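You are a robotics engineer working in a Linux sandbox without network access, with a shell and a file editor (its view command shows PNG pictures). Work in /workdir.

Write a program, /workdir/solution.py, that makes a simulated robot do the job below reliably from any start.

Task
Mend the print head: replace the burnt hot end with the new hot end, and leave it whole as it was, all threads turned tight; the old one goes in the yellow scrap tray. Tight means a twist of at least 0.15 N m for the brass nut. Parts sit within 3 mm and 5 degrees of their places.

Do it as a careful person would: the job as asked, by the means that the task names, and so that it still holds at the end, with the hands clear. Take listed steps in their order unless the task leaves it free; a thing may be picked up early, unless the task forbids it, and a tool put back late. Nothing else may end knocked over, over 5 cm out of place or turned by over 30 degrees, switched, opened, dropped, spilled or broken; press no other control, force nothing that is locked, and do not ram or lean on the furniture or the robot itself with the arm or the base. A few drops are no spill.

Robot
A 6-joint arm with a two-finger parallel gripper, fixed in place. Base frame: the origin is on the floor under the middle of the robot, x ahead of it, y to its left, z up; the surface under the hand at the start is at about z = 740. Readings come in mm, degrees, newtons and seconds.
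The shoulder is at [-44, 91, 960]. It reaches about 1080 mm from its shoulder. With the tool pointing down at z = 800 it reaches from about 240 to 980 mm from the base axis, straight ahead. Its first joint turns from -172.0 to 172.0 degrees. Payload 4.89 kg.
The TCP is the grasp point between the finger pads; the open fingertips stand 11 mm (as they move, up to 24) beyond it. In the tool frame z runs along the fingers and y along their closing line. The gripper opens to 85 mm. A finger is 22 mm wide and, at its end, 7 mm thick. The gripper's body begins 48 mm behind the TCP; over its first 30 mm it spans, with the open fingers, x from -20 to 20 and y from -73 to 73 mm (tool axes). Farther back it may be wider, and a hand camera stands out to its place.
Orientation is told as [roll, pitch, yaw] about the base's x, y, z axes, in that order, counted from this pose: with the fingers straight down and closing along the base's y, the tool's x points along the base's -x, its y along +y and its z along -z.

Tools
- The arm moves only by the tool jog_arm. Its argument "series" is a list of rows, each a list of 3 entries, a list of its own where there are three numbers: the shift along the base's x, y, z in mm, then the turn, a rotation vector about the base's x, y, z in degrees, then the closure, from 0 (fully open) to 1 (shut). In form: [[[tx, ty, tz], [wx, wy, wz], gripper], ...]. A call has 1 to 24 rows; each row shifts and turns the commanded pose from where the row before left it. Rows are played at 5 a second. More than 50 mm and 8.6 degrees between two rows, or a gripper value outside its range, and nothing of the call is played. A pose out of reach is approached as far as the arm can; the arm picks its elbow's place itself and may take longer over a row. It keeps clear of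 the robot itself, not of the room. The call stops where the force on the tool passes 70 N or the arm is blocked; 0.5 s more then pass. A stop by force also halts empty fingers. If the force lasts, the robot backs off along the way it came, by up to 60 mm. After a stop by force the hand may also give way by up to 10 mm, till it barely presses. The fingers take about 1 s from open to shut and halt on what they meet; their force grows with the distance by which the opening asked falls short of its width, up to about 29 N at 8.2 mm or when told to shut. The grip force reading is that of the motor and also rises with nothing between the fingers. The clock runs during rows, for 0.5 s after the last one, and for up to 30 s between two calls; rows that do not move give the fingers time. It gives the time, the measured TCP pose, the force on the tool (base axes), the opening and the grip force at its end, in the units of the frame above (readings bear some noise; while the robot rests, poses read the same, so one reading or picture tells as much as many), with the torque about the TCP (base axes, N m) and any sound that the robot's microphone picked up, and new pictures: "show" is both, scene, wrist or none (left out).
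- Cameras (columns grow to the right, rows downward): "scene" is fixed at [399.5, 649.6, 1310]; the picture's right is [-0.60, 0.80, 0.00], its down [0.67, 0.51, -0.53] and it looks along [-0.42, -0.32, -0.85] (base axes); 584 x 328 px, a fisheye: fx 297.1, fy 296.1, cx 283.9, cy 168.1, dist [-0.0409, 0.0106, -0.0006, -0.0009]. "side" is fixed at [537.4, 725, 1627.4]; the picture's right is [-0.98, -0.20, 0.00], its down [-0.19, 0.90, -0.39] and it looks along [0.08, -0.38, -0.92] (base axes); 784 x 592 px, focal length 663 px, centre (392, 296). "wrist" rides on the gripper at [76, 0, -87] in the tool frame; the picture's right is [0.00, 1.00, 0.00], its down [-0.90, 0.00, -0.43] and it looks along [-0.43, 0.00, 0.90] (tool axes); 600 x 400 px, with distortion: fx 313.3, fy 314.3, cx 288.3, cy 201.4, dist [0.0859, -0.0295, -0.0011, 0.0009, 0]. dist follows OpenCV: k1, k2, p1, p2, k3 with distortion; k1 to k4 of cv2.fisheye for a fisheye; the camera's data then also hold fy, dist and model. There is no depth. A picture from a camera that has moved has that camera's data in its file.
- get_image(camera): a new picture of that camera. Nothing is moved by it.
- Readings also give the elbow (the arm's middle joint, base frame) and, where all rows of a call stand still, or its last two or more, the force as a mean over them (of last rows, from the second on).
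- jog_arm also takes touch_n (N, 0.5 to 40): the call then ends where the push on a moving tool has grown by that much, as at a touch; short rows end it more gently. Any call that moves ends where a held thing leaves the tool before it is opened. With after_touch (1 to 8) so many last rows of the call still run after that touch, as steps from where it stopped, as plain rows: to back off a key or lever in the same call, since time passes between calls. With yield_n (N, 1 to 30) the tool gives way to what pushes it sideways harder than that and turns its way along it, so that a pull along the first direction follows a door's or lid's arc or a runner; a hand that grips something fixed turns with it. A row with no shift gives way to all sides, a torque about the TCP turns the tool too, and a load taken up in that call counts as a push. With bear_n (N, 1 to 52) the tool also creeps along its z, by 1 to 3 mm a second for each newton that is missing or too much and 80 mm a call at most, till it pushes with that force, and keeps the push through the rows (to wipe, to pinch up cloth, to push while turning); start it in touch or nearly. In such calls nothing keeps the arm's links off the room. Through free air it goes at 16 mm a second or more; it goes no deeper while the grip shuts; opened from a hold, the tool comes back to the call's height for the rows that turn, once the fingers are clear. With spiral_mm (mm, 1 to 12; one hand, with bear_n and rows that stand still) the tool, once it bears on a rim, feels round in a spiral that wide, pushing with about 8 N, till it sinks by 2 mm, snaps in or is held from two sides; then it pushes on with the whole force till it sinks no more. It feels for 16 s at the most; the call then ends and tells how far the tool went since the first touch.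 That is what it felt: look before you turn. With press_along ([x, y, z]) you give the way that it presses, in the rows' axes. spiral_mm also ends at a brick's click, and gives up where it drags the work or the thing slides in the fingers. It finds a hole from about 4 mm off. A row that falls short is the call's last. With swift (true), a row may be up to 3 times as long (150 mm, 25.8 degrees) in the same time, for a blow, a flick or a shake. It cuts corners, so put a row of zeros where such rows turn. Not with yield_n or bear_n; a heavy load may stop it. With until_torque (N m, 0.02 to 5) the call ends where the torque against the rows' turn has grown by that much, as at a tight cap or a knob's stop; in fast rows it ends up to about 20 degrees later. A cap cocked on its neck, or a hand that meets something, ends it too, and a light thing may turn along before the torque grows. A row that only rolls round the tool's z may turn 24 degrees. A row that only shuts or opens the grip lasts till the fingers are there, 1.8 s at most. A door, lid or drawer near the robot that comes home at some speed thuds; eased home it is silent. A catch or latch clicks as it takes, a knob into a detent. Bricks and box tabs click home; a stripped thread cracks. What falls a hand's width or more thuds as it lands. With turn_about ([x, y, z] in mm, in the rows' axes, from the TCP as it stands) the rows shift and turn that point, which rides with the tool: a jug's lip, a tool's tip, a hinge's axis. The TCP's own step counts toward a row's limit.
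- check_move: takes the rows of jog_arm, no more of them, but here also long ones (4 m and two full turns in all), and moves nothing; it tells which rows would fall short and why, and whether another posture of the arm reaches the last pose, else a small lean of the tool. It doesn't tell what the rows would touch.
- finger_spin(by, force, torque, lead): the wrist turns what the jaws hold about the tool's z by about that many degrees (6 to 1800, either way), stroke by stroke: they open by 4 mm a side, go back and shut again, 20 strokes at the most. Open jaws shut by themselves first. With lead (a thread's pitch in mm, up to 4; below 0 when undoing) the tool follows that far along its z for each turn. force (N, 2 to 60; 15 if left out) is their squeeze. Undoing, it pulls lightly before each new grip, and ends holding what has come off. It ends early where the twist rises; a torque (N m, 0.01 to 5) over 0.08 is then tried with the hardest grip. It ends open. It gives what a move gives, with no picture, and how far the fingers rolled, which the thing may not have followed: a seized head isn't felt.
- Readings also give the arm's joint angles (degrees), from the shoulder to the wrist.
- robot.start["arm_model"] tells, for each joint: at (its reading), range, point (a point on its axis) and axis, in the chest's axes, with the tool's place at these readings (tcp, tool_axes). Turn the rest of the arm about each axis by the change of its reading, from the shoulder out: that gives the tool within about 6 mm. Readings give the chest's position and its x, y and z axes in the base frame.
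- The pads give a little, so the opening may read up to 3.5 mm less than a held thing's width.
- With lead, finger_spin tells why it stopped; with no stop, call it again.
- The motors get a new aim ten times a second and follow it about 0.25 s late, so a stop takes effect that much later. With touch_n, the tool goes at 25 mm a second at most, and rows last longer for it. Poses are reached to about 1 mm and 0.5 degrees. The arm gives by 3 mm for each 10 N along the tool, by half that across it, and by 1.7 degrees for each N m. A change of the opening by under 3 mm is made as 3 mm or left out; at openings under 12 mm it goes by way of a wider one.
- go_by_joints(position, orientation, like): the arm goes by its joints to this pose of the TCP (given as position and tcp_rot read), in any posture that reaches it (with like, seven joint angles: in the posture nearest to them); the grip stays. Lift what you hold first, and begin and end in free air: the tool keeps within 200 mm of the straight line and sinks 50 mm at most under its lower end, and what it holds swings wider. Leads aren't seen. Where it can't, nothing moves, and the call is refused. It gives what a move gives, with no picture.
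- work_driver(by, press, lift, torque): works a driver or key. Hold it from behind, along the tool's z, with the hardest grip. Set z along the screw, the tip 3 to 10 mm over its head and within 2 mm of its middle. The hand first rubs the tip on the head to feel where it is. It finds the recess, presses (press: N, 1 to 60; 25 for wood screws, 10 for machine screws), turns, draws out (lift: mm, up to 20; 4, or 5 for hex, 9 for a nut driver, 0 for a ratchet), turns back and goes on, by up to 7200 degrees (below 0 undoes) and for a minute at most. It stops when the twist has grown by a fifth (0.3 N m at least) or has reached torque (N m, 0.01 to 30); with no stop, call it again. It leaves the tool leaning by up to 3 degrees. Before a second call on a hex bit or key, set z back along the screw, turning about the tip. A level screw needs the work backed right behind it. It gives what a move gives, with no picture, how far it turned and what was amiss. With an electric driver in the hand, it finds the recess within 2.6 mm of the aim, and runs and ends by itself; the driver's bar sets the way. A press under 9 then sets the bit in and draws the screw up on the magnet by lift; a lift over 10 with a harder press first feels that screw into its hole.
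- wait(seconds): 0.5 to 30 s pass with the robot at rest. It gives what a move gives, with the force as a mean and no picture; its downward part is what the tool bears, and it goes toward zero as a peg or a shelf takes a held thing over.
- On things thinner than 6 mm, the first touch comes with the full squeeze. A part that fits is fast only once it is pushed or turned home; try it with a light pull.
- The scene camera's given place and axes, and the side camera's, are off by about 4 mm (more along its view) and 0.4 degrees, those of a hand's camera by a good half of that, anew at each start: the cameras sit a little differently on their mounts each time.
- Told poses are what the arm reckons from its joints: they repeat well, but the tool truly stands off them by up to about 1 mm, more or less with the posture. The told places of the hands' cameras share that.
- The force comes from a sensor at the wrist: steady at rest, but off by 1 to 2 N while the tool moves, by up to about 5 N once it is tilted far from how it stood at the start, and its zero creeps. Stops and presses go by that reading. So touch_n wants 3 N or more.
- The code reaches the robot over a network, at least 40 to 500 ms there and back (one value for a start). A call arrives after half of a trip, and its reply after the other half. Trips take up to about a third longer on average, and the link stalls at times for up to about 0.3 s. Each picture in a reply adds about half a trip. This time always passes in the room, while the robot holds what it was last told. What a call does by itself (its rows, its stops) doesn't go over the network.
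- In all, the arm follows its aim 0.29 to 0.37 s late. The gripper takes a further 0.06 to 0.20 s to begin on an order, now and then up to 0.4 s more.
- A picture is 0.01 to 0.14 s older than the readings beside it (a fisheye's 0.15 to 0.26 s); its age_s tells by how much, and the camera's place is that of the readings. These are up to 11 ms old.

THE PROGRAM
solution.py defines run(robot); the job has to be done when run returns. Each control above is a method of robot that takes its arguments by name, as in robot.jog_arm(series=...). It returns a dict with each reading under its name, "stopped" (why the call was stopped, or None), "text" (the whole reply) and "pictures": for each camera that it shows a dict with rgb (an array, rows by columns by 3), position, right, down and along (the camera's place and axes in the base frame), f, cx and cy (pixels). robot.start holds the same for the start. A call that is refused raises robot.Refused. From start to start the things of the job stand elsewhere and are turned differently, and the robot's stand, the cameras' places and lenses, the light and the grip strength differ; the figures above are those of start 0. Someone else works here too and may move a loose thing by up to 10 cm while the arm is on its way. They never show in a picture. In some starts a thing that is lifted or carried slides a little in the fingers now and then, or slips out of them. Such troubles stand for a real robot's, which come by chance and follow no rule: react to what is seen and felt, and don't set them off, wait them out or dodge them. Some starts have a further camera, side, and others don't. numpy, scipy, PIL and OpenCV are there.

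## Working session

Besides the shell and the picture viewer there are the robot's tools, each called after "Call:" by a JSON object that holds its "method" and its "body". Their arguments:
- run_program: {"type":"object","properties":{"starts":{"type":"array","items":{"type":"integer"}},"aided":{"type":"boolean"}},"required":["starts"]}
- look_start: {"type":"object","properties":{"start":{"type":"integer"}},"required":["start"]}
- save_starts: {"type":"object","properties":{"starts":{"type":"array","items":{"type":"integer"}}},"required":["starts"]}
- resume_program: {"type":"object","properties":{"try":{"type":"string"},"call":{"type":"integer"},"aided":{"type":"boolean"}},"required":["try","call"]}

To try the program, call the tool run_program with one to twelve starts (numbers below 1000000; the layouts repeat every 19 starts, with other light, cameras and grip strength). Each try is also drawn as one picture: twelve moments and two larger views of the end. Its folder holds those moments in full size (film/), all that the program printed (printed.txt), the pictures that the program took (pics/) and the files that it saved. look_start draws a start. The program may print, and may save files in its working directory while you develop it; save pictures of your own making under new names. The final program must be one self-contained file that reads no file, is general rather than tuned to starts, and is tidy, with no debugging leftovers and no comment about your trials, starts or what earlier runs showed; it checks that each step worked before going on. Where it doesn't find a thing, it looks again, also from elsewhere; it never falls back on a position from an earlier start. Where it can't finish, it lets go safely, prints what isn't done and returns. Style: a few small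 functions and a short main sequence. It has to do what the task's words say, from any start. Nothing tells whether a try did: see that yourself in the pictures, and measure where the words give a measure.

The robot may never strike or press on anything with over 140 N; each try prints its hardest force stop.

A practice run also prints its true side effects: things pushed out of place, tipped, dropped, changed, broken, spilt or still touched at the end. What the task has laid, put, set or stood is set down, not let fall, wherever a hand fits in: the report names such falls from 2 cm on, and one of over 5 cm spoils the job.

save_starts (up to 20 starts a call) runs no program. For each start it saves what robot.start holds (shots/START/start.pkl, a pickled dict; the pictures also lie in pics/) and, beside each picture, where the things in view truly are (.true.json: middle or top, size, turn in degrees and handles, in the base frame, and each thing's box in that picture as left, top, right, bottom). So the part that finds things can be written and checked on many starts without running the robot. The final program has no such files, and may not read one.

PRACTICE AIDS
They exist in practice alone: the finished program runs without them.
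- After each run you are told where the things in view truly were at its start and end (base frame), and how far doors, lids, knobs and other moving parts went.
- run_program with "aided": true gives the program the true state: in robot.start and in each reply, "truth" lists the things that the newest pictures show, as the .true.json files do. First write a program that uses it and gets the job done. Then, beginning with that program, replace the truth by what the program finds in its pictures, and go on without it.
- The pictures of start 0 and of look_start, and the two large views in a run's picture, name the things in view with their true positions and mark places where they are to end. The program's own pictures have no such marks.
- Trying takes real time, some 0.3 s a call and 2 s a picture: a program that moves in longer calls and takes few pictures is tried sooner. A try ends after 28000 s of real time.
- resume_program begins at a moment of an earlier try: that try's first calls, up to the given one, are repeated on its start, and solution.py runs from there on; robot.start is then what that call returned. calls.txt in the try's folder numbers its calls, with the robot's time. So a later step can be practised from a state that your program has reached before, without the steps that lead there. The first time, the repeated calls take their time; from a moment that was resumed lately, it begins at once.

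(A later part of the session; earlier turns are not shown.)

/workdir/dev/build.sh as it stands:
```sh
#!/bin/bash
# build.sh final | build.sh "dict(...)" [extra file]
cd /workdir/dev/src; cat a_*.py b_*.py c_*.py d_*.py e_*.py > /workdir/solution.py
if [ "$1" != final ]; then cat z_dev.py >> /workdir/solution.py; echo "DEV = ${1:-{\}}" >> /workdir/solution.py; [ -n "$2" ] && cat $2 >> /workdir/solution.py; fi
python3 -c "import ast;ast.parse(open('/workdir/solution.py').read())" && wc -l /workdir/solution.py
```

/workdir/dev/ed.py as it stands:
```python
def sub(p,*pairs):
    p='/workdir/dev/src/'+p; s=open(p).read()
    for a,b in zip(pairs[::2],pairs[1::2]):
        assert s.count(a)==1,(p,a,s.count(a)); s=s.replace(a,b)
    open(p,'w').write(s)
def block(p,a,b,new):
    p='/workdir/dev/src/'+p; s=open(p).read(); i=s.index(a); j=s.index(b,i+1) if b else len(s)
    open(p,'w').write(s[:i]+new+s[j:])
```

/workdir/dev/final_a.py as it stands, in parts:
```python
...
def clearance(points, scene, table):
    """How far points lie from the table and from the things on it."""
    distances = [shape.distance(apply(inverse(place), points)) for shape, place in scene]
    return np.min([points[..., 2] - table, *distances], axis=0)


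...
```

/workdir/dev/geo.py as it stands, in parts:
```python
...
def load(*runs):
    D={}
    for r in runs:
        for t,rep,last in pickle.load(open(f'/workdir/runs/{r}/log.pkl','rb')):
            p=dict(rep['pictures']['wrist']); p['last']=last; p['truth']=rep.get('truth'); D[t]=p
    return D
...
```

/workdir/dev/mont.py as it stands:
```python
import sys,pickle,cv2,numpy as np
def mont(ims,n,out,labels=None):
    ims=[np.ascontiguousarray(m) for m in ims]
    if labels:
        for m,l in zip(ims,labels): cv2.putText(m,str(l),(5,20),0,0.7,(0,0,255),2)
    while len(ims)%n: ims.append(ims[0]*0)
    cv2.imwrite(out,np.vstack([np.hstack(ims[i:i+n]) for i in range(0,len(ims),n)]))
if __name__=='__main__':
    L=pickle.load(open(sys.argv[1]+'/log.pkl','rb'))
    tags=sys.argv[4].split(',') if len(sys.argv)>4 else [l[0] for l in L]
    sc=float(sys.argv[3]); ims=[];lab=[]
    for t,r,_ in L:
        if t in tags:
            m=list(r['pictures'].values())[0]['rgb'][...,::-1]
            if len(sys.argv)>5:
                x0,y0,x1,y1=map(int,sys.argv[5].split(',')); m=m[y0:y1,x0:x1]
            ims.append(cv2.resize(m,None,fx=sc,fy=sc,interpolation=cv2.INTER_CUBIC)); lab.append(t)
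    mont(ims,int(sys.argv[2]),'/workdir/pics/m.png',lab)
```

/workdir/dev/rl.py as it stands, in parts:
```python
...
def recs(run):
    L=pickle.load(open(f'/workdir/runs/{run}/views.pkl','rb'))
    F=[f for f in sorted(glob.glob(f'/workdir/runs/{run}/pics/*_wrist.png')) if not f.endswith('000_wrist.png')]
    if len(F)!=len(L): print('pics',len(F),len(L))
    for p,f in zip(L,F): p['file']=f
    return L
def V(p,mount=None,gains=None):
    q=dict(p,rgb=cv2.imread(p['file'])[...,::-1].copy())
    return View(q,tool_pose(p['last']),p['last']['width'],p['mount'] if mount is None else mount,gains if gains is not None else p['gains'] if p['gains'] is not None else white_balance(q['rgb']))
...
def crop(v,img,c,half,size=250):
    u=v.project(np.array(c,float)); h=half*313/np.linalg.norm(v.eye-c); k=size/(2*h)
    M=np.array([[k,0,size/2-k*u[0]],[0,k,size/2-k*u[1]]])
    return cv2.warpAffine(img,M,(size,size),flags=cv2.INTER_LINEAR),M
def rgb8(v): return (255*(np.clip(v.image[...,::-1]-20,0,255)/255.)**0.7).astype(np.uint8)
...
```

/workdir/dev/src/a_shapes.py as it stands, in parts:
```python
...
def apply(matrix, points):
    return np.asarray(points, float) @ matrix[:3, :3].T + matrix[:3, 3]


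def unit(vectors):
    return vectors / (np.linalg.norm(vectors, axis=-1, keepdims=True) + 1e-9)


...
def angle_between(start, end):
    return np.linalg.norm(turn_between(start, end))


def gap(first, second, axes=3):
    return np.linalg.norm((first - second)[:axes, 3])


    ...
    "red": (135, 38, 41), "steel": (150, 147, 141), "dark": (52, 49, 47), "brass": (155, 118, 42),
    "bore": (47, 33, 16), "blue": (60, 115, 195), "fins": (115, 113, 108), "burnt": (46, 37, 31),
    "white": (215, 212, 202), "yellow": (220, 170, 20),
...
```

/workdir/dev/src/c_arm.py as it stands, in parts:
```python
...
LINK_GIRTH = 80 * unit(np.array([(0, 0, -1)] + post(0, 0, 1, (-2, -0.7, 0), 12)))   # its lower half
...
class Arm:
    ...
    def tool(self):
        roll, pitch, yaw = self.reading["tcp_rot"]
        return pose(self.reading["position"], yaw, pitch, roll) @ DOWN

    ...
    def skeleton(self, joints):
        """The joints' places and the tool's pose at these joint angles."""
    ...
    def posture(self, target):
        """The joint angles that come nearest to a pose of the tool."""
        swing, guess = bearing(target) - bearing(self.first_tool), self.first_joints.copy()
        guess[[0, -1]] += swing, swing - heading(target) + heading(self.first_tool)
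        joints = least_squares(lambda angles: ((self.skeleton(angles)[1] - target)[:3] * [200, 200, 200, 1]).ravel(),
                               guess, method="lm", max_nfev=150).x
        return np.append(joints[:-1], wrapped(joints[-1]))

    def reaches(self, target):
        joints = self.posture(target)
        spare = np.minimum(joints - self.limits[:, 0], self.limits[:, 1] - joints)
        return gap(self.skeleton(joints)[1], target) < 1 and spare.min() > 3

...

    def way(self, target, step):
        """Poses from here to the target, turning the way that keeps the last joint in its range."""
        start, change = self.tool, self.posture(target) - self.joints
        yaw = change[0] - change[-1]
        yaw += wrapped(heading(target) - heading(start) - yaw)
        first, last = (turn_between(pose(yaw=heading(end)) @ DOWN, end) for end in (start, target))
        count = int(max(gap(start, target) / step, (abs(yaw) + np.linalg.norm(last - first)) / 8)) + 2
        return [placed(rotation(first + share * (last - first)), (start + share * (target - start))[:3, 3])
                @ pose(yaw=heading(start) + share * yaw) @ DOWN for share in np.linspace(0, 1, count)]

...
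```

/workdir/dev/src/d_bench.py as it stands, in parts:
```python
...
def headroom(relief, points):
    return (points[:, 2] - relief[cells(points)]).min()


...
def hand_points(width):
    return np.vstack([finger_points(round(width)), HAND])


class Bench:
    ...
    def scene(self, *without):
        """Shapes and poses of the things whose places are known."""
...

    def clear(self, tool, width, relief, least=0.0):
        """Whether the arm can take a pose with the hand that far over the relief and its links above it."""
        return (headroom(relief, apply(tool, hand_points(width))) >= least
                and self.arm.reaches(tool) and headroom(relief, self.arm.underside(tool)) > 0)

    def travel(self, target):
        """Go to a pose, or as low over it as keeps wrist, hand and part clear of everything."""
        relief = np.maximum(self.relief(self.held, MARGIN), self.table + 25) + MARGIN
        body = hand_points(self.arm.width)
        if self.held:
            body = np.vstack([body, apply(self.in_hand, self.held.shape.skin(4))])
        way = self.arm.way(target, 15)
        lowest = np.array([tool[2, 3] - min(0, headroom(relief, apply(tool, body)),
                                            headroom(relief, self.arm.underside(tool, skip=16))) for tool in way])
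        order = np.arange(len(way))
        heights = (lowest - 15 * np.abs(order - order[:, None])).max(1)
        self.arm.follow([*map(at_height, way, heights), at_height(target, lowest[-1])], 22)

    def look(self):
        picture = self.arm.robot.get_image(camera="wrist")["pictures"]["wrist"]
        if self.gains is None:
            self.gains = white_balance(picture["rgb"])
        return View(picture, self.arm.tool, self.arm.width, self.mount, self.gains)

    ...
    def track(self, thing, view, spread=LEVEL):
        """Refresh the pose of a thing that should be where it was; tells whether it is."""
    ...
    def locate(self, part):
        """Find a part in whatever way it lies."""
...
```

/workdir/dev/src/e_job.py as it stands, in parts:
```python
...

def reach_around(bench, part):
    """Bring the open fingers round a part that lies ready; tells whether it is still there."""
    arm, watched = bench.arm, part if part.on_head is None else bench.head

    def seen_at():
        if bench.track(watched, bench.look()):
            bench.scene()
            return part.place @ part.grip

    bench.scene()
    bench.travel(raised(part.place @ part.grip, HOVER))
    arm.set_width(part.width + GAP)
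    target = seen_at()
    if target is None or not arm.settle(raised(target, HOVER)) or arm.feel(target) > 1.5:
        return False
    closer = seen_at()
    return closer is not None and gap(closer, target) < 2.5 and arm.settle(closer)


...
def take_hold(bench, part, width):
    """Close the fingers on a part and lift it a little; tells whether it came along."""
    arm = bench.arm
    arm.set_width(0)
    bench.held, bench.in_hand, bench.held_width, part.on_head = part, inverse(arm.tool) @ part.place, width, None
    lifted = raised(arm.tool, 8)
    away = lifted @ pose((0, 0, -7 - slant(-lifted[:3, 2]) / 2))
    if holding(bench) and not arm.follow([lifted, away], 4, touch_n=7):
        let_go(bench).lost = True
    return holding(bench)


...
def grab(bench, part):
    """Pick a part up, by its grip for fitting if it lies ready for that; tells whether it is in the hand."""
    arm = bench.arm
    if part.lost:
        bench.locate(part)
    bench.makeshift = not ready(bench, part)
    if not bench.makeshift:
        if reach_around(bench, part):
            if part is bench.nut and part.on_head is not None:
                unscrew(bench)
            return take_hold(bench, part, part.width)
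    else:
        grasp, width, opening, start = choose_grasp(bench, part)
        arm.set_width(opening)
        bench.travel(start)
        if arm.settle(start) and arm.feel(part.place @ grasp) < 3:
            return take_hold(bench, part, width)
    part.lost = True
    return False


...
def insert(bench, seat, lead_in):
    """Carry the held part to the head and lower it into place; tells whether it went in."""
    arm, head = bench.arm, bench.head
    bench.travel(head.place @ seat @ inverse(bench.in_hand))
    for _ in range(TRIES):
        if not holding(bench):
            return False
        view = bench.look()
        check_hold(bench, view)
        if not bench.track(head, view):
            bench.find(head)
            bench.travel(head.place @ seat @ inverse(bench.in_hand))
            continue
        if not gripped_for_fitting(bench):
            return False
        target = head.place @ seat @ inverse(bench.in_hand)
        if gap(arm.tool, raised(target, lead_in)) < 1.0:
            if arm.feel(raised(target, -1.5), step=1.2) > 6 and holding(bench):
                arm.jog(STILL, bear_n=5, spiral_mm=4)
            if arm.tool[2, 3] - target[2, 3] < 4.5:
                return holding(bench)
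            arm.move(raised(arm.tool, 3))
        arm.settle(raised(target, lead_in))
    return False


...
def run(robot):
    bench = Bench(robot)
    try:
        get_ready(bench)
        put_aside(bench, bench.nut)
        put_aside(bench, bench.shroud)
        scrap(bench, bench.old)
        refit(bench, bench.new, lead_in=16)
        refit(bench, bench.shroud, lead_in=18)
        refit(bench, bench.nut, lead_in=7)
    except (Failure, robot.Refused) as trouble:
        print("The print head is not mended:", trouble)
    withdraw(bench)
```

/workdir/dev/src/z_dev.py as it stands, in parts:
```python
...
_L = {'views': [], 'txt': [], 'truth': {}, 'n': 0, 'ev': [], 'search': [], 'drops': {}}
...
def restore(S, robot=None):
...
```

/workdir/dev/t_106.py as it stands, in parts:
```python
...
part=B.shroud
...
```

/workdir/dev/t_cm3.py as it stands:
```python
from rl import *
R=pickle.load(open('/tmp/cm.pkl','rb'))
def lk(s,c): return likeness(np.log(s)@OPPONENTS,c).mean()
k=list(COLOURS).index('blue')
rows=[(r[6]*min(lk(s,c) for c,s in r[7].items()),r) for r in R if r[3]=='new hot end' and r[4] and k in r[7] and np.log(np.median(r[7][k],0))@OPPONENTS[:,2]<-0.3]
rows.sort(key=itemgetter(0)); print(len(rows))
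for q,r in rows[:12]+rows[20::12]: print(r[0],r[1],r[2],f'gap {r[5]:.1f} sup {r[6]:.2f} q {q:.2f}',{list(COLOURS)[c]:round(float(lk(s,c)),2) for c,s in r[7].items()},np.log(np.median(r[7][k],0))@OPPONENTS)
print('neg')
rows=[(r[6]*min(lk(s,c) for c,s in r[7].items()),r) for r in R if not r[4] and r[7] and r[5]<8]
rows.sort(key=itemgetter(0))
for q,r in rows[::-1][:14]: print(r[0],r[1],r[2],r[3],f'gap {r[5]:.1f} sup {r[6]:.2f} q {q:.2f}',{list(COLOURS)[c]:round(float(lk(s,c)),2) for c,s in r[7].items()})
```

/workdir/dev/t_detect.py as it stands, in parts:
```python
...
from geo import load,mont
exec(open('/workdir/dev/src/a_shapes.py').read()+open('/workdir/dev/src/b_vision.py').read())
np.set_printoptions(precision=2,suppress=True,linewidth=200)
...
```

```bash
cd /workdir/dev; cat ed.py; cat ev; cat lg; grep -n "underside\|LINK_GIRTH" src/*.py; grep -h -B1 -A1 "insert.*STOP\|insert.feel" ../runs/025_start4[0-3]/dev.txt | grep "insert" | cut -c1-140 | head -30
```

```text
def sub(p,*pairs):
    p='/workdir/dev/src/'+p; s=open(p).read()
    for a,b in zip(pairs[::2],pairs[1::2]):
        assert s.count(a)==1,(p,a,s.count(a)); s=s.replace(a,b)
    open(p,'w').write(s)
def block(p,a,b,new):
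    p='/workdir/dev/src/'+p; s=open(p).read(); i=s.index(a); j=s.index(b,i+1) if b else len(s)
    open(p,'w').write(s[:i]+new+s[j:])
#!/bin/bash
for r in "$@"; do echo "== $r"; awk '/^[0-9]/{n=$1} /##/{sub(/^[0-9]* *## /,""); print n, $0}' /workdir/runs/$r/dev.txt | sed 's/, /,/g; s/\.[0-9]\([],|]\)/\1/g; s/-0\([],]\)/0\1/g; s/ hot end//; s/fan //; s/brass //; s/ [0-9]*s$//; s/search/S/; s/true yaw/T/; s/grasp [a-z]* w/  G/; s/laytilt/lay/; s/\.0 / /; s/q \[0\.\([0-9]*\),0\.\([0-9]*\)\]/q\1,\2/' | cut -c1-110; done
#!/bin/bash
# lg run from to [exclude]
awk -v a=$2 -v b=$3 '/^[0-9]/{n=$1} n>=a&&n<=b' /workdir/runs/$1/dev.txt | sed 's/reach_around/ra/; s/stopped in row [0-9]*: the force on the tool changed.*/TOUCH/; s/^\([0-9]*\) [a-z_.]*\.\([a-z_]*\.[a-z_]*\) /\1 \2 /; s/      judge/  J/; s/, /,/g; s/\.0\([],]\)/\1/g; s/-0\([],]\)/0\1/g' | grep -v "${4:-XXXX}" | cut -c1-150
src/c_arm.py:7:LINK_GIRTH = 80 * unit(np.array([(0, 0, -1)] + post(0, 0, 1, (-2, -0.7, 0), 12)))   # its lower half
src/c_arm.py:76:    def underside(self, target, skip=8):
src/c_arm.py:77:        """Points on the underside of the arm's links at a pose of the tool, from that far along them on."""
src/c_arm.py:80:        return (spine[:, None] + LINK_GIRTH).reshape(-1, 3)
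src/d_bench.py:143:                and self.arm.reaches(tool) and headroom(relief, self.arm.underside(tool)) > 0)
src/d_bench.py:153:                                            headroom(relief, self.arm.underside(tool, skip=16))) for tool in way])
102 refit.insert.feel t416 [585.0, 562.0, 814.9] [0.3, -0.7, 84.5] F [0.1, 0.0, 0.6] w 21.9 STOP stopped in row 11: the force on the tool ch
103 refit.insert t419 [584.9, 562.2, 809.1] [0.1, -0.6, 84.5] F [-0.2, -0.4, 0.4] w 21.9 STOP stopped in row 2: it sank and bears again, or 
119 refit.insert.feel t449 [585.3, 563.1, 824.1] [-0.4, -0.4, 174.9] F [-0.3, -0.5, 0.4] w 42.1 STOP stopped in row 16: the force on the too
140 refit.insert.feel t486 [543.8, 567.5, 846.0] [0.3, 0.2, 175.4] F [-0.6, -0.9, -0.6] w 24.3 STOP stopped in row 7: the force on the tool 
130 refit.insert.feel t480 [625.1, 422.5, 811.5] [0.1, 0.0, 21.8] F [0.3, 0.6, 0.2] w 22.1 STOP stopped in row 12: the force on the tool cha
131 refit.insert t488 [625.9, 421.7, 809.2] [0.0, -0.2, 23.4] F [0.5, 0.8, 0.3] w 22.1 STOP stopped in row 2: it sank and bears again, or is
147 refit.insert.feel t514 [626.3, 420.7, 829.9] [0.1, -1.9, 112.4] F [0.2, 0.4, -0.2] w 42.0 STOP stopped in row 16: the force on the tool 
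167 refit.insert.feel t541 [610.1, 459.5, 848.5] [-0.1, -0.4, 112.7] F [-0.2, 2.5, -0.1] w 23.1 STOP stopped in row 7: the force on the tool
105 refit.insert.feel t395 [666.3, 452.2, 809.4] [0.1, -0.6, 50.9] F [0.6, 0.7, 1.3] w 22.0 STOP stopped in row 15: the force on the tool ch
123 refit.insert.feel t428 [667.2, 453.6, 824.5] [0.3, -0.1, 140.7] F [-0.1, 0.7, 2.2] w 42.2  
142 refit.insert.feel t456 [634.5, 479.2, 844.3] [-0.1, -0.2, 140.1] F [0.3, 0.9, 0.6] w 24.7 STOP stopped in row 8: the force on the tool c
115 refit.insert.feel t438 [629.2, 565.9, 808.9] [-0.1, 0.0, 80.9] F [0.1, 0.4, 0.1] w 21.9 STOP stopped in row 15: the force on the tool ch
133 refit.insert.feel t467 [627.7, 564.2, 824.4] [0.0, -0.6, 171.3] F [0.0, -0.3, 1.2] w 42.1 STOP stopped in row 16: the force on the tool 
149 refit.insert.feel t495 [585.5, 571.1, 844.8] [0.2, 0.3, 172.1] F [0.6, 0.5, -0.1] w 24.3 STOP stopped in row 7: the force on the tool ch
```

```bash
cd /workdir/dev; python3 - <<'E'
exec(open('ed.py').read())
sub('a_shapes.py','"blue": (60, 115, 195)','"blue": (58, 100, 162)')
sub('c_arm.py','LINK_GIRTH = 80 * unit(','LINK_RADIUS = 80.0\nLINK_GIRTH = LINK_RADIUS * unit(')
block('c_arm.py','    def underside(','    def way(','''    def spine(self, target):
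        """Twelve points along each of the arm's links, from the shoulder on, at a pose of the tool."""
        places = self.skeleton(self.posture(target))[0]
        return np.vstack([np.linspace(start, end, 12) for start, end in zip(places[1:], places[2:])])

    def underside(self, target, skip=12):
        """Points on the underside of the arm's links at a pose of the tool, from that far along them on."""
        return (self.spine(target)[skip:-4, None] + LINK_GIRTH).reshape(-1, 3)

''')
block('d_bench.py','    def clear(','    def travel(','''    def clear(self, tool, width, relief, least=0.0):
        """Whether the arm can take a pose with the hand that far over the relief and its links clear of things."""
        return (headroom(relief, apply(tool, hand_points(width))) >= least
                and self.arm.reaches(tool) and headroom(relief, self.arm.underside(tool)) > 0
                and clearance(self.arm.spine(tool)[:12], self.scene(), self.table).min() > LINK_RADIUS)

''')
sub('e_job.py','''def reach_around(bench, part):
    """Bring the open fingers round a part that lies ready; tells whether it is still there."""''','''def reach_around(bench, part, confirmed):
    """Bring the open fingers round a part that lies ready; tells whether it is still there.

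    Where two searches have confirmed the part's place, a doubtful picture does not count against it.
    """''',
'if bench.track(watched, bench.look()):','if bench.track(watched, bench.look()) or confirmed:',
'''    arm = bench.arm
    if part.lost:
        bench.locate(part)
    bench.makeshift''','''    arm, expected, confirmed = bench.arm, part.place, False
    if part.lost:
        bench.locate(part)
        confirmed = gap(part.place, expected) < 4 and angle_between(part.place, expected) < 10
    bench.makeshift''',
'if reach_around(bench, part):','if reach_around(bench, part, confirmed):',
'step=1.2) > 6 and','step=1.2) > 1.5 + lead_in / 4 and',
'lead_in=7','lead_in=6')
E
OMP_NUM_THREADS=1 python3 t_106.py | tail -13 | cut -c1-200;  OMP_NUM_THREADS=1 python3 t_777.py | grep -v fins;  OMP_NUM_THREADS=1 python3 t_cm3.py | head -8
```

```text
       [  0.  ,   0.  ,   0.  ,   1.  ]]))
16.7694308757782
1242
(np.False_, True, np.False_) 145
(np.True_, True, np.False_) 594
(np.False_, False, np.False_) 41
(np.True_, False, np.False_) 77
(np.True_, True, np.True_, np.True_, np.False_) 82
(np.True_, True, np.True_, np.False_, np.False_) 49
(np.True_, True, np.True_, np.True_, np.True_) 114
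(np.False_, True, np.True_) 100
(np.False_, False, np.True_) 35
(np.True_, False, np.True_) 5
10 [1.01 1.   0.99]
tray 0.4335811089555194 [793.56 276.51 740.  ]
114 gap 2.2 sup 0.42 cm 0.69
    blue 157 [ 75.75 130.85 206.49] 0.68612844
119 gap 2.3 sup 0.41 cm 0.42
    blue 146 [ 57.    81.21 122.29] 0.4238668
139 gap 2.4 sup 0.43 cm 0.4
    blue 146 [ 61.69  84.17 121.96] 0.40479526
160 gap 3.0 sup 0.41 cm 0.44
    blue 144 [ 59.56  85.78 128.08] 0.4391062
345 gap 2.5 sup 0.4 cm 0.44
    blue 147 [ 59.79  83.45 122.8 ] 0.4362125
70
024_start2 238 seen_at gap 0.4 sup 0.31 q 0.13 {'blue': 0.61, 'fins': 0.43} [ 2.73 -0.45 -0.66]
024_start2 234 seen_at gap 0.3 sup 0.31 q 0.15 {'blue': 0.68, 'fins': 0.48} [ 2.95 -0.51 -0.71]
023_start2 256 seen_at gap 0.4 sup 0.34 q 0.15 {'blue': 0.54, 'fins': 0.45} [ 2.91 -0.53 -0.73]
025_start41 123 seen_at gap 0.6 sup 0.32 q 0.16 {'blue': 0.61, 'fins': 0.51} [ 2.84 -0.38 -0.55]
025_start47 99 seen_at gap 0.6 sup 0.40 q 0.17 {'blue': 0.44, 'fins': 0.7} [ 2.86 -0.3  -0.52]
024_start10 172 seen_at gap 0.8 sup 0.39 q 0.19 {'blue': 0.48, 'fins': 0.79} [ 3.05 -0.54 -0.67]
023_start2 253 seen_at gap 0.4 sup 0.39 q 0.19 {'blue': 0.55, 'fins': 0.49} [ 2.96 -0.56 -0.74]
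```

```bash
cd /workdir/dev; cat > mkres.py <<'E'
# mkres.py RUN at part k "body" -> /tmp/res.py, prints call number
import sys,pickle,base64,zlib
run,at,part,k,body=sys.argv[1:6]
S=[s for s in pickle.load(open(f'/workdir/runs/{run}/states.pkl','rb')) if s['at']==at and s['part'].startswith(part)][int(k)]
open('/tmp/res.py','w').write(f"import base64 as _b64\n_S=_pk.loads(_zl.decompress(_b64.b85decode({base64.b85encode(zlib.compress(pickle.dumps(S)))!r})))\ndef _res(robot):\n    bench=restore(_S,robot); _L['n']=_S['n']\n"+''.join('    '+l+'\n' for l in body.splitlines())+"DEV['run']=_res\n")
print('call',S['n'])
E
python3 mkres.py 025_start45 insert brass 0 '
arm,nut=bench.arm,bench.nut
for off in ((0,0),(1.0,0),(0,1.5),(-2,0),(0,-2.5),(2.2,2.2)):
    seat=pose((*off,THREAD_START))@nut.seat
    _say("## offset",off); ok=insert(bench,seat,6)
    bench.look(); t=_L["truth"]["brass nut"]
    print(off,ok,np.round(arm.tool[:3,3],1),t["centre"],t["tilt"],_L["ev"],_L["truth"]["spare print head"]["centre"]); _L["ev"].clear()
    arm.move(raised(arm.tool,14),step=4)
' && ./build.sh "{}" /tmp/res.py
```

```text
call 140
1489 /workdir/solution.py
```

Call:
{"method": "resume_program", "body": {"try": "025_start45", "call": 140, "aided": true}}

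```text
start 45: the program ran to its end; ended at 566 s after 52 calls; force stops 0; side effects: head nut is still touched; picture: runs/032_start45/film.png
truly, at the start (base frame, mm): spare print head middle [446.0, 483.0, 780.0], turned 114.0 degrees; new hot end middle [610.0, 379.0, 755.0], turned 114.0 degrees; fan shroud middle [457.0, 488.0, 795.0], turned 114.0 degrees; brass nut middle [439.0, 527.0, 819.0], turned 114.0 degrees; burnt hot end middle [460.0, 490.0, 787.0], turned 114.0 degrees; yellow scrap tray top [355.0, 654.0, 744.0], turned 137.0 degrees; leaflet middle [267.0, 297.0, 873.0], turned 131.0 degrees; yellow scrap tray middle [355.0, 654.0, 752.0], turned 137.0 degrees
truly, at the end (base frame, mm): spare print head middle [445.0, 484.0, 780.0], turned 115.0 degrees; new hot end middle [459.0, 491.0, 787.0], turned 115.0 degrees; fan shroud middle [456.0, 489.0, 795.0], turned 115.0 degrees; brass nut middle [438.0, 528.0, 839.0], turned -43.0 degrees; burnt hot end middle [356.0, 654.0, 755.0], turned 155.0 degrees; yellow scrap tray top [355.0, 654.0, 744.0], turned 137.0 degrees; yellow scrap tray middle [355.0, 654.0, 752.0], turned 137.0 degrees; spares tray middle [618.0, 383.0, 746.0], turned 114.0 degrees; leaflet middle [267.0, 297.0, 873.0], turned 131.0 degrees; yellow t-shirt middle [125.0, 835.0, 771.0], its own corners (two of the hem, then the upper outer ends) [[82.0, 831.0, 742.0], [130.0, 864.0, 741.0], [163.0, 918.0, 741.0], [117.0, 775.0, 741.0]], the middle of its top edge [176.0, 863.0, 762.0], 20% lying open
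(0, 0) True [438.4 527.9 844.4] [439.0, 527.0, 825.0] 0 [] [446.0, 483.0, 780.0]
(1.0, 0) True [438.9 527.5 844.6] [439.0, 527.0, 825.0] 0 [] [446.0, 483.0, 780.0]
(0, 1.5) True [438.3 527.8 844.8] [439.0, 528.0, 825.0] 0 ['spiral brass'] [446.0, 484.0, 780.0]
(-2, 0) True [438.2 528.1 844.6] [439.0, 528.0, 825.0] 0 ['spiral brass'] [446.0, 484.0, 780.0]
(0, -2.5) True [438.2 527.8 844.4] [438.0, 528.0, 825.0] 0 ['spiral brass'] [446.0, 484.0, 780.0]
(2.2, 2.2) True [437.2 528.  844.6] [438.0, 528.0, 825.0] 0 ['spiral brass'] [445.0, 484.0, 780.0]
t 566 cpu 2 pics 19
```

```bash
cd /workdir; dev/build.sh
```

```text
1476 /workdir/solution.py
```

Call:
{"method": "run_program", "body": {"starts": [57,58,59,60,61,62,63,64,65,66,67,68], "aided": true}}

```text
start 57: the program ran to its end; ended at 668 s after 153 calls; force stops 0; side effects: none; picture: runs/033_start57/film.png
truly, at the start (base frame, mm): spare print head middle [563.0, 331.0, 780.0], turned 109.0 degrees; new hot end middle [740.0, 220.0, 755.0], turned 137.0 degrees; fan shroud middle [575.0, 334.0, 795.0], turned 109.0 degrees; brass nut middle [561.0, 375.0, 819.0], turned 109.0 degrees; burnt hot end middle [578.0, 336.0, 787.0], turned 109.0 degrees; yellow scrap tray top [472.0, 534.0, 744.0], turned 130.0 degrees; leaflet middle [398.0, 182.0, 873.0], turned 136.0 degrees; spares tray middle [746.0, 226.0, 746.0], turned 137.0 degrees; yellow scrap tray middle [472.0, 534.0, 752.0], turned 130.0 degrees
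truly, at the end (base frame, mm): spare print head middle [563.0, 331.0, 780.0], turned 109.0 degrees; new hot end middle [578.0, 336.0, 787.0], turned 109.0 degrees; fan shroud middle [575.0, 335.0, 795.0], turned 109.0 degrees; brass nut middle [561.0, 375.0, 819.0], turned 56.0 degrees; burnt hot end middle [472.0, 535.0, 755.0], turned 143.0 degrees; yellow scrap tray top [472.0, 534.0, 744.0], turned 130.0 degrees; leaflet middle [398.0, 182.0, 873.0], turned 136.0 degrees; yellow scrap tray middle [472.0, 534.0, 752.0], turned 130.0 degrees; spares tray middle [746.0, 226.0, 746.0], turned 137.0 degrees
t 668 cpu 12 pics 37

start 58: the program ran to its end; ended at 729 s after 207 calls; force stops 0; side effects: none; picture: runs/033_start58/film.png
truly, at the start (base frame, mm): spare print head middle [533.0, 478.0, 780.0], turned 152.0 degrees; new hot end middle [670.0, 373.0, 755.0], turned 134.0 degrees; fan shroud middle [539.0, 488.0, 795.0], turned 152.0 degrees; brass nut middle [501.0, 509.0, 819.0], turned 152.0 degrees; burnt hot end middle [541.0, 492.0, 787.0], turned 152.0 degrees; yellow scrap tray top [396.0, 664.0, 744.0], turned 118.0 degrees; leaflet middle [334.0, 310.0, 873.0], turned 138.0 degrees
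truly, at the end (base frame, mm): spare print head middle [533.0, 478.0, 780.0], turned 151.0 degrees; new hot end middle [541.0, 491.0, 787.0], turned 151.0 degrees; fan shroud middle [539.0, 488.0, 795.0], turned 152.0 degrees; brass nut middle [501.0, 509.0, 819.0], turned -45.0 degrees; burnt hot end middle [396.0, 662.0, 755.0], turned 153.0 degrees; yellow scrap tray top [396.0, 664.0, 744.0], turned 118.0 degrees; yellow scrap tray middle [396.0, 664.0, 752.0], turned 118.0 degrees; leaflet middle [334.0, 310.0, 873.0], turned 138.0 degrees; spares tray middle [676.0, 378.0, 746.0], turned 134.0 degrees
t 729 cpu 27 pics 45 slip@99

start 59: the program ran to its end; ended at 647 s after 150 calls; force stops 0; side effects: none; picture: runs/033_start59/film.png
truly, at the start (base frame, mm): spare print head middle [584.0, 551.0, 780.0], turned 175.0 degrees; new hot end middle [734.0, 400.0, 755.0], turned 130.0 degrees; fan shroud middle [585.0, 563.0, 795.0], turned 175.0 degrees; brass nut middle [542.0, 567.0, 819.0], turned 175.0 degrees; burnt hot end middle [585.0, 567.0, 787.0], turned 175.0 degrees; yellow scrap tray top [432.0, 703.0, 744.0], turned 144.0 degrees; leaflet middle [392.0, 329.0, 873.0], turned 133.0 degrees; spares tray middle [740.0, 405.0, 746.0], turned 130.0 degrees
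truly, at the end (base frame, mm): spare print head middle [584.0, 551.0, 780.0], turned 175.0 degrees; new hot end middle [585.0, 567.0, 787.0], turned 175.0 degrees; fan shroud middle [585.0, 564.0, 795.0], turned 175.0 degrees; brass nut middle [542.0, 567.0, 819.0], turned -25.0 degrees; burnt hot end middle [431.0, 703.0, 755.0], turned 152.0 degrees; yellow scrap tray top [432.0, 703.0, 744.0], turned 144.0 degrees; yellow scrap tray middle [432.0, 703.0, 752.0], turned 144.0 degrees; leaflet middle [392.0, 329.0, 873.0], turned 133.0 degrees; spares tray middle [740.0, 405.0, 746.0], turned 130.0 degrees
t 647 cpu 10 pics 33

start 60: the program ran to its end; ended at 669 s after 165 calls; force stops 0; side effects: none; picture: runs/033_start60/film.png
truly, at the start (base frame, mm): spare print head middle [615.0, 417.0, 780.0], turned 112.0 degrees; new hot end middle [780.0, 335.0, 755.0], turned 139.0 degrees; fan shroud middle [626.0, 422.0, 795.0], turned 112.0 degrees; brass nut middle [610.0, 461.0, 819.0], turned 112.0 degrees; burnt hot end middle [630.0, 423.0, 787.0], turned 112.0 degrees; yellow scrap tray top [492.0, 603.0, 744.0], turned 137.0 degrees; leaflet middle [417.0, 280.0, 873.0], turned 135.0 degrees; spares tray middle [785.0, 341.0, 746.0], turned 139.0 degrees
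truly, at the end (base frame, mm): spare print head middle [615.0, 417.0, 780.0], turned 112.0 degrees; new hot end middle [630.0, 423.0, 787.0], turned 112.0 degrees; fan shroud middle [626.0, 422.0, 795.0], turned 112.0 degrees; brass nut middle [610.0, 461.0, 819.0], turned -81.0 degrees; burnt hot end middle [492.0, 602.0, 755.0], turned 144.0 degrees; yellow scrap tray top [492.0, 603.0, 744.0], turned 137.0 degrees; yellow scrap tray middle [492.0, 603.0, 752.0], turned 137.0 degrees; leaflet middle [417.0, 280.0, 873.0], turned 135.0 degrees; spares tray middle [785.0, 341.0, 746.0], turned 139.0 degrees
t 669 cpu 15 pics 38

start 61: the program ran to its end; ended at 663 s after 150 calls; force stops 0; side effects: none; picture: runs/033_start61/film.png
truly, at the start (base frame, mm): spare print head middle [660.0, 444.0, 780.0], turned 141.0 degrees; new hot end middle [799.0, 340.0, 755.0], turned 129.0 degrees; fan shroud middle [668.0, 453.0, 795.0], turned 141.0 degrees; brass nut middle [635.0, 480.0, 819.0], turned 141.0 degrees; burnt hot end middle [670.0, 456.0, 787.0], turned 141.0 degrees; yellow scrap tray top [503.0, 619.0, 744.0], turned 163.0 degrees; leaflet middle [422.0, 273.0, 873.0], turned 131.0 degrees
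truly, at the end (base frame, mm): spare print head middle [660.0, 444.0, 780.0], turned 141.0 degrees; new hot end middle [670.0, 456.0, 787.0], turned 141.0 degrees; fan shroud middle [668.0, 453.0, 795.0], turned 141.0 degrees; brass nut middle [635.0, 480.0, 819.0], turned 54.0 degrees; burnt hot end middle [504.0, 619.0, 755.0], turned 144.0 degrees; yellow scrap tray top [503.0, 619.0, 744.0], turned 163.0 degrees; yellow scrap tray middle [503.0, 619.0, 752.0], turned 163.0 degrees; spares tray middle [806.0, 345.0, 746.0], turned 129.0 degrees; leaflet middle [422.0, 273.0, 873.0], turned 131.0 degrees
t 663 cpu 13 pics 35

start 62: the program ran to its end; ended at 624 s after 149 calls; force stops 0; side effects: none; picture: runs/033_start62/film.png
truly, at the start (base frame, mm): spare print head middle [627.0, 552.0, 780.0], turned 171.0 degrees; new hot end middle [695.0, 329.0, 755.0], turned 150.0 degrees; fan shroud middle [629.0, 564.0, 795.0], turned 171.0 degrees; brass nut middle [586.0, 571.0, 819.0], turned 171.0 degrees; burnt hot end middle [629.0, 568.0, 787.0], turned 171.0 degrees; yellow scrap tray top [427.0, 607.0, 744.0], turned 131.0 degrees; leaflet middle [367.0, 282.0, 873.0], turned 136.0 degrees; spares tray middle [699.0, 336.0, 746.0], turned 150.0 degrees
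truly, at the end (base frame, mm): spare print head middle [627.0, 552.0, 780.0], turned 171.0 degrees; new hot end middle [630.0, 568.0, 787.0], turned 171.0 degrees; fan shroud middle [629.0, 564.0, 795.0], turned 172.0 degrees; brass nut middle [586.0, 571.0, 819.0], turned -7.0 degrees; burnt hot end middle [427.0, 607.0, 755.0], turned 149.0 degrees; yellow scrap tray top [427.0, 607.0, 744.0], turned 131.0 degrees; yellow scrap tray middle [427.0, 607.0, 752.0], turned 131.0 degrees; spares tray middle [699.0, 336.0, 746.0], turned 150.0 degrees; leaflet middle [367.0, 282.0, 873.0], turned 136.0 degrees
t 624 cpu 10 pics 33

start 63: the program ran to its end; ended at 728 s after 198 calls; force stops 0; side effects: none; picture: runs/033_start63/film.png
truly, at the start (base frame, mm): spare print head middle [636.0, 499.0, 780.0], turned 134.0 degrees; new hot end middle [747.0, 307.0, 755.0], turned 137.0 degrees; fan shroud middle [644.0, 508.0, 795.0], turned 134.0 degrees; brass nut middle [615.0, 539.0, 819.0], turned 134.0 degrees; burnt hot end middle [647.0, 510.0, 787.0], turned 134.0 degrees; yellow scrap tray top [473.0, 588.0, 744.0], turned 154.0 degrees; leaflet middle [407.0, 210.0, 873.0], turned 135.0 degrees; spares tray middle [752.0, 313.0, 746.0], turned 137.0 degrees
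truly, at the end (base frame, mm): spare print head middle [636.0, 499.0, 780.0], turned 134.0 degrees; new hot end middle [647.0, 511.0, 787.0], turned -46.0 degrees; fan shroud middle [645.0, 508.0, 795.0], turned 134.0 degrees; brass nut middle [614.0, 539.0, 819.0], turned -31.0 degrees; burnt hot end middle [473.0, 587.0, 755.0], turned 145.0 degrees; yellow scrap tray top [473.0, 588.0, 744.0], turned 154.0 degrees; yellow scrap tray middle [473.0, 588.0, 752.0], turned 154.0 degrees; spares tray middle [752.0, 312.0, 746.0], turned 137.0 degrees; leaflet middle [407.0, 210.0, 873.0], turned 135.0 degrees
t 728 cpu 24 pics 45 slip@85

start 64: the program ran to its end; ended at 616 s after 140 calls; force stops 0; side effects: none; picture: runs/033_start64/film.png
truly, at the start (base frame, mm): spare print head middle [446.0, 483.0, 780.0], turned 114.0 degrees; new hot end middle [610.0, 379.0, 755.0], turned 114.0 degrees; fan shroud middle [457.0, 488.0, 795.0], turned 114.0 degrees; brass nut middle [439.0, 527.0, 819.0], turned 114.0 degrees; burnt hot end middle [460.0, 490.0, 787.0], turned 114.0 degrees; yellow scrap tray top [355.0, 654.0, 744.0], turned 137.0 degrees
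truly, at the end (base frame, mm): spare print head middle [446.0, 483.0, 780.0], turned 115.0 degrees; new hot end middle [460.0, 490.0, 787.0], turned 115.0 degrees; fan shroud middle [457.0, 488.0, 795.0], turned 114.0 degrees; brass nut middle [439.0, 527.0, 819.0], turned -79.0 degrees; burnt hot end middle [356.0, 653.0, 755.0], turned 154.0 degrees; yellow scrap tray top [355.0, 654.0, 744.0], turned 137.0 degrees; yellow scrap tray middle [355.0, 654.0, 752.0], turned 137.0 degrees; leaflet middle [267.0, 297.0, 873.0], turned 131.0 degrees; spares tray middle [618.0, 383.0, 746.0], turned 114.0 degrees
t 616 cpu 9 pics 33

start 65: the program ran to its end; ended at 655 s after 146 calls; force stops 0; side effects: none; picture: runs/033_start65/film.png
truly, at the start (base frame, mm): spare print head middle [630.0, 387.0, 780.0], turned 172.0 degrees; new hot end middle [825.0, 308.0, 755.0], turned 157.0 degrees; fan shroud middle [631.0, 399.0, 795.0], turned 172.0 degrees; brass nut middle [589.0, 405.0, 819.0], turned 172.0 degrees; burnt hot end middle [632.0, 403.0, 787.0], turned 172.0 degrees; yellow scrap tray top [534.0, 560.0, 744.0], turned 124.0 degrees; leaflet middle [478.0, 237.0, 873.0], turned 135.0 degrees; spares tray middle [828.0, 315.0, 746.0], turned 157.0 degrees; yellow scrap tray middle [534.0, 560.0, 752.0], turned 124.0 degrees
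truly, at the end (base frame, mm): spare print head middle [630.0, 387.0, 780.0], turned 172.0 degrees; new hot end middle [632.0, 403.0, 787.0], turned 172.0 degrees; fan shroud middle [631.0, 400.0, 795.0], turned 172.0 degrees; brass nut middle [589.0, 405.0, 819.0], turned -24.0 degrees; burnt hot end middle [535.0, 561.0, 755.0], turned 139.0 degrees; yellow scrap tray top [534.0, 560.0, 744.0], turned 124.0 degrees; leaflet middle [478.0, 237.0, 873.0], turned 135.0 degrees; yellow scrap tray middle [534.0, 560.0, 752.0], turned 124.0 degrees; spares tray middle [828.0, 315.0, 746.0], turned 157.0 degrees
t 655 cpu 10 pics 33

start 66: the program ran to its end; ended at 615 s after 142 calls; force stops 0; side effects: none; picture: runs/033_start66/film.png
truly, at the start (base frame, mm): spare print head middle [638.0, 519.0, 780.0], turned 91.0 degrees; new hot end middle [693.0, 319.0, 755.0], turned 129.0 degrees; fan shroud middle [650.0, 519.0, 795.0], turned 91.0 degrees; brass nut middle [650.0, 562.0, 819.0], turned 91.0 degrees; burnt hot end middle [654.0, 519.0, 787.0], turned 91.0 degrees; yellow scrap tray top [436.0, 626.0, 744.0], turned 130.0 degrees; leaflet middle [395.0, 264.0, 873.0], turned 132.0 degrees; picture panel middle [564.0, -20.0, 558.0], turned 135.0 degrees
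truly, at the end (base frame, mm): spare print head middle [638.0, 519.0, 780.0], turned 91.0 degrees; new hot end middle [654.0, 519.0, 787.0], turned 90.0 degrees; fan shroud middle [651.0, 519.0, 795.0], turned 91.0 degrees; brass nut middle [650.0, 562.0, 819.0], turned -109.0 degrees; burnt hot end middle [436.0, 627.0, 755.0], turned 150.0 degrees; yellow scrap tray top [436.0, 626.0, 744.0], turned 130.0 degrees; yellow scrap tray middle [436.0, 626.0, 752.0], turned 130.0 degrees; spares tray middle [700.0, 324.0, 746.0], turned 129.0 degrees; leaflet middle [395.0, 264.0, 873.0], turned 132.0 degrees
t 615 cpu 10 pics 33

start 67: the program ran to its end; ended at 701 s after 191 calls; force stops 0; side effects: none; picture: runs/033_start67/film.png
truly, at the start (base frame, mm): spare print head middle [650.0, 415.0, 780.0], turned 166.0 degrees; new hot end middle [787.0, 272.0, 755.0], turned 125.0 degrees; fan shroud middle [653.0, 427.0, 795.0], turned 166.0 degrees; brass nut middle [612.0, 437.0, 819.0], turned 166.0 degrees; burnt hot end middle [654.0, 430.0, 787.0], turned 166.0 degrees; yellow scrap tray top [498.0, 547.0, 744.0], turned 170.0 degrees; leaflet middle [471.0, 199.0, 873.0], turned 137.0 degrees; yellow scrap tray middle [498.0, 547.0, 752.0], turned 170.0 degrees; spares tray middle [794.0, 277.0, 746.0], turned 125.0 degrees
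truly, at the end (base frame, mm): spare print head middle [650.0, 415.0, 780.0], turned 166.0 degrees; new hot end middle [654.0, 430.0, 787.0], turned 165.0 degrees; fan shroud middle [653.0, 426.0, 795.0], turned 166.0 degrees; brass nut middle [611.0, 437.0, 819.0], turned -14.0 degrees; burnt hot end middle [498.0, 546.0, 755.0], turned 142.0 degrees; yellow scrap tray top [498.0, 547.0, 744.0], turned 170.0 degrees; yellow scrap tray middle [498.0, 547.0, 752.0], turned 170.0 degrees; leaflet middle [471.0, 199.0, 873.0], turned 137.0 degrees; spares tray middle [794.0, 277.0, 746.0], turned 125.0 degrees
t 701 cpu 24 pics 48

start 68: the program ran to its end; ended at 637 s after 146 calls; force stops 0; side effects: none; picture: runs/033_start68/film.png
truly, at the start (base frame, mm): spare print head middle [692.0, 630.0, 780.0], turned 136.0 degrees; new hot end middle [722.0, 421.0, 755.0], turned 142.0 degrees; fan shroud middle [701.0, 639.0, 795.0], turned 136.0 degrees; brass nut middle [670.0, 669.0, 819.0], turned 136.0 degrees; burnt hot end middle [703.0, 642.0, 787.0], turned 136.0 degrees; yellow scrap tray top [491.0, 724.0, 744.0], turned 122.0 degrees; leaflet middle [417.0, 372.0, 873.0], turned 139.0 degrees; spares tray middle [727.0, 428.0, 746.0], turned 142.0 degrees
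truly, at the end (base frame, mm): spare print head middle [692.0, 630.0, 780.0], turned 136.0 degrees; new hot end middle [703.0, 642.0, 787.0], turned 135.0 degrees; fan shroud middle [700.0, 639.0, 795.0], turned 136.0 degrees; brass nut middle [670.0, 669.0, 819.0], turned -42.0 degrees; burnt hot end middle [490.0, 724.0, 755.0], turned 149.0 degrees; yellow scrap tray top [491.0, 724.0, 744.0], turned 122.0 degrees; yellow scrap tray middle [491.0, 724.0, 752.0], turned 122.0 degrees; spares tray middle [727.0, 428.0, 746.0], turned 142.0 degrees; leaflet middle [417.0, 372.0, 873.0], turned 139.0 degrees
t 636 cpu 10 pics 33 spiral new
```

```bash
cd /workdir/dev; ./ev 033_start63 033_start58 033_start67; cat > t_63.py <<'E'
from rl import *
L=recs('033_start63'); ims=[];lab=[]
for p in L:
    t=[t for t in p['truth'] or [] if t['name']=='new hot end']
    if t and 75<p['n']<150:
        v=V(p); c=t[0]['centre']
        if np.linalg.norm(v.eye-c)<230: ims.append(crop(v,rgb8(v),c,42,330)[0]); lab.append(f"{p['n']} y{t[0]['yaw']:.0f} t{t[0]['tilt']}")
print(t)
mont(ims[:12],4,'/tmp/m.png',lab)
E
OMP_NUM_THREADS=1 python3 t_63.py
```

```text
== 033_start63
85 SLIP new
100 S 0 new (765,269,755|-138 t116) q26,18 T -141 t114 err [0,0,0]
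100   G 60 65 tilt 34 cost 15 up [0,0,1] lay 30
125 S 1 new (541,695,751|-96 t180) q [0,0] T -96 t180 err [0,0,0]
== 033_start58
99 SLIP new
114 S 0 new (679,327,755|29 t0) q33,33 T 29 t0 err [1,1,0]
114   G 22 36 tilt 15 cost 23 up [0,0,1] lay 15
140 S 1 new (551,688,751|70 t0) q21,21 T 70 t0 err [0,0,0]
== 033_start67
98 S 0 new (784,271,755|35 t0) q [0,0] T 35 t0 err [0,1,0]
140 S 1 shroud (796,423,740|-60 t0) q41,41 T -60 t0 err [0,1,0]
[{'name': 'new hot end', 'centre': [647.0, 511.0, 787.0], 'size': [22.0, 60.0, 22.0], 'yaw': -46.0, 'tilt': 180, 'foot_top_z': [776.0, 798.0]}]
```

View /tmp/m.png

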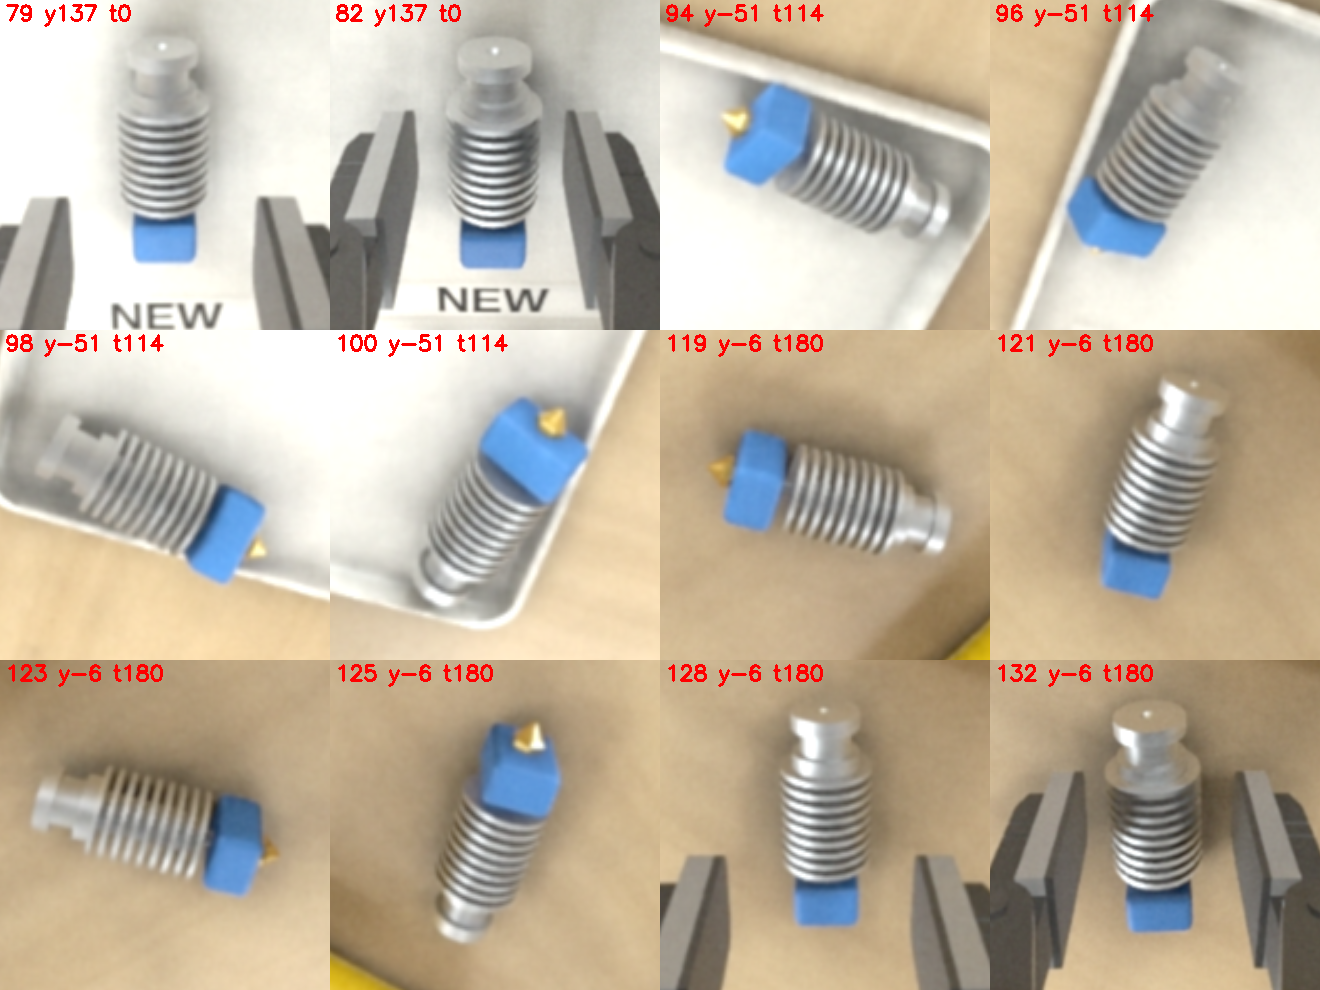

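```bash
cd /workdir; grep -n "judge new\|judge fan" runs/033_start67/dev.txt | cut -c1-130; echo; for r in runs/033_*; do grep "judge new" $r/dev.txt | head -5 | sed 's/.* q \([0-9.]*\) moved.*/\1/' | tr '\n' ' '; echo; done
```

```text
41:      judge new hot end (783.8,271.2,755.6|35 t0) q 0.19 moved 3.9 true yaw 35 t0 err [-0.3, 1.3, 0.6]
42:      judge new hot end (782.1,283.9,755.6|1 t0) q 0.09 moved 4.9 true yaw 35 t0 err [-1.3, 12.0, 0.6]
86:      judge fan shroud (794.9,423.2,740.4|-60 t0) q 0.46 moved 1.6 true yaw -60 t0 err [-1.1, 1.2, 0.9]
145:      judge new hot end (784.7,270.9,755.1|37 t0) q 0.25 moved 0.7 true yaw 35 t0 err [0.6, 1.1, 0.1]
149:      judge new hot end (784.8,271.1,755.1|37 t0) q 0.27 moved 0.3 true yaw 35 t0 err [0.7, 1.3, 0.1]
165:      judge new hot end (652.9,427.5,788.0|75 t1) q 0.30 moved 0.7 true yaw 75 t0 err [-1.1, 1.0, 1.0]
169:      judge fan shroud (795.1,423.3,740.4|-60 t0) q 0.43 moved 0.2 true yaw -60 t0 err [-0.9, 1.3, 0.9]
172:      judge fan shroud (795.1,423.4,740.4|-60 t0) q 0.48 moved 0.1 true yaw -60 t0 err [-0.9, 1.4, 0.9]
216:      judge fan shroud (796.7,424.1,740.1|-60 t0) q 0.45 moved 0.3 true yaw -60 t0 err [-0.3, 2.1, 0.6]
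222:      judge fan shroud (796.7,424.0,740.1|-60 t0) q 0.47 moved 0.1 true yaw -60 t0 err [-0.3, 2.0, 0.6]
238:      judge fan shroud (653.7,427.9,779.8|76 t1) q 0.49 moved 1.0 true yaw 76 t0 err [0.5, 1.1, 1.3]

0.24 0.09 0.14 0.25 0.28 
0.27 0.08 0.28 0.29 0.16 
0.28 0.08 0.10 0.30 0.30 
0.19 0.11 0.08 0.23 0.26 
0.28 0.10 0.16 0.28 0.31 
0.25 0.11 0.13 0.28 0.27 
0.27 0.10 0.09 0.27 0.29 
0.34 0.08 0.14 0.38 0.29 
0.25 0.04 0.28 0.26 0.26 
0.25 0.06 0.09 0.26 0.26 
0.19 0.09 0.25 0.27 0.30 
0.21 0.09 0.09 0.25 0.19 
```

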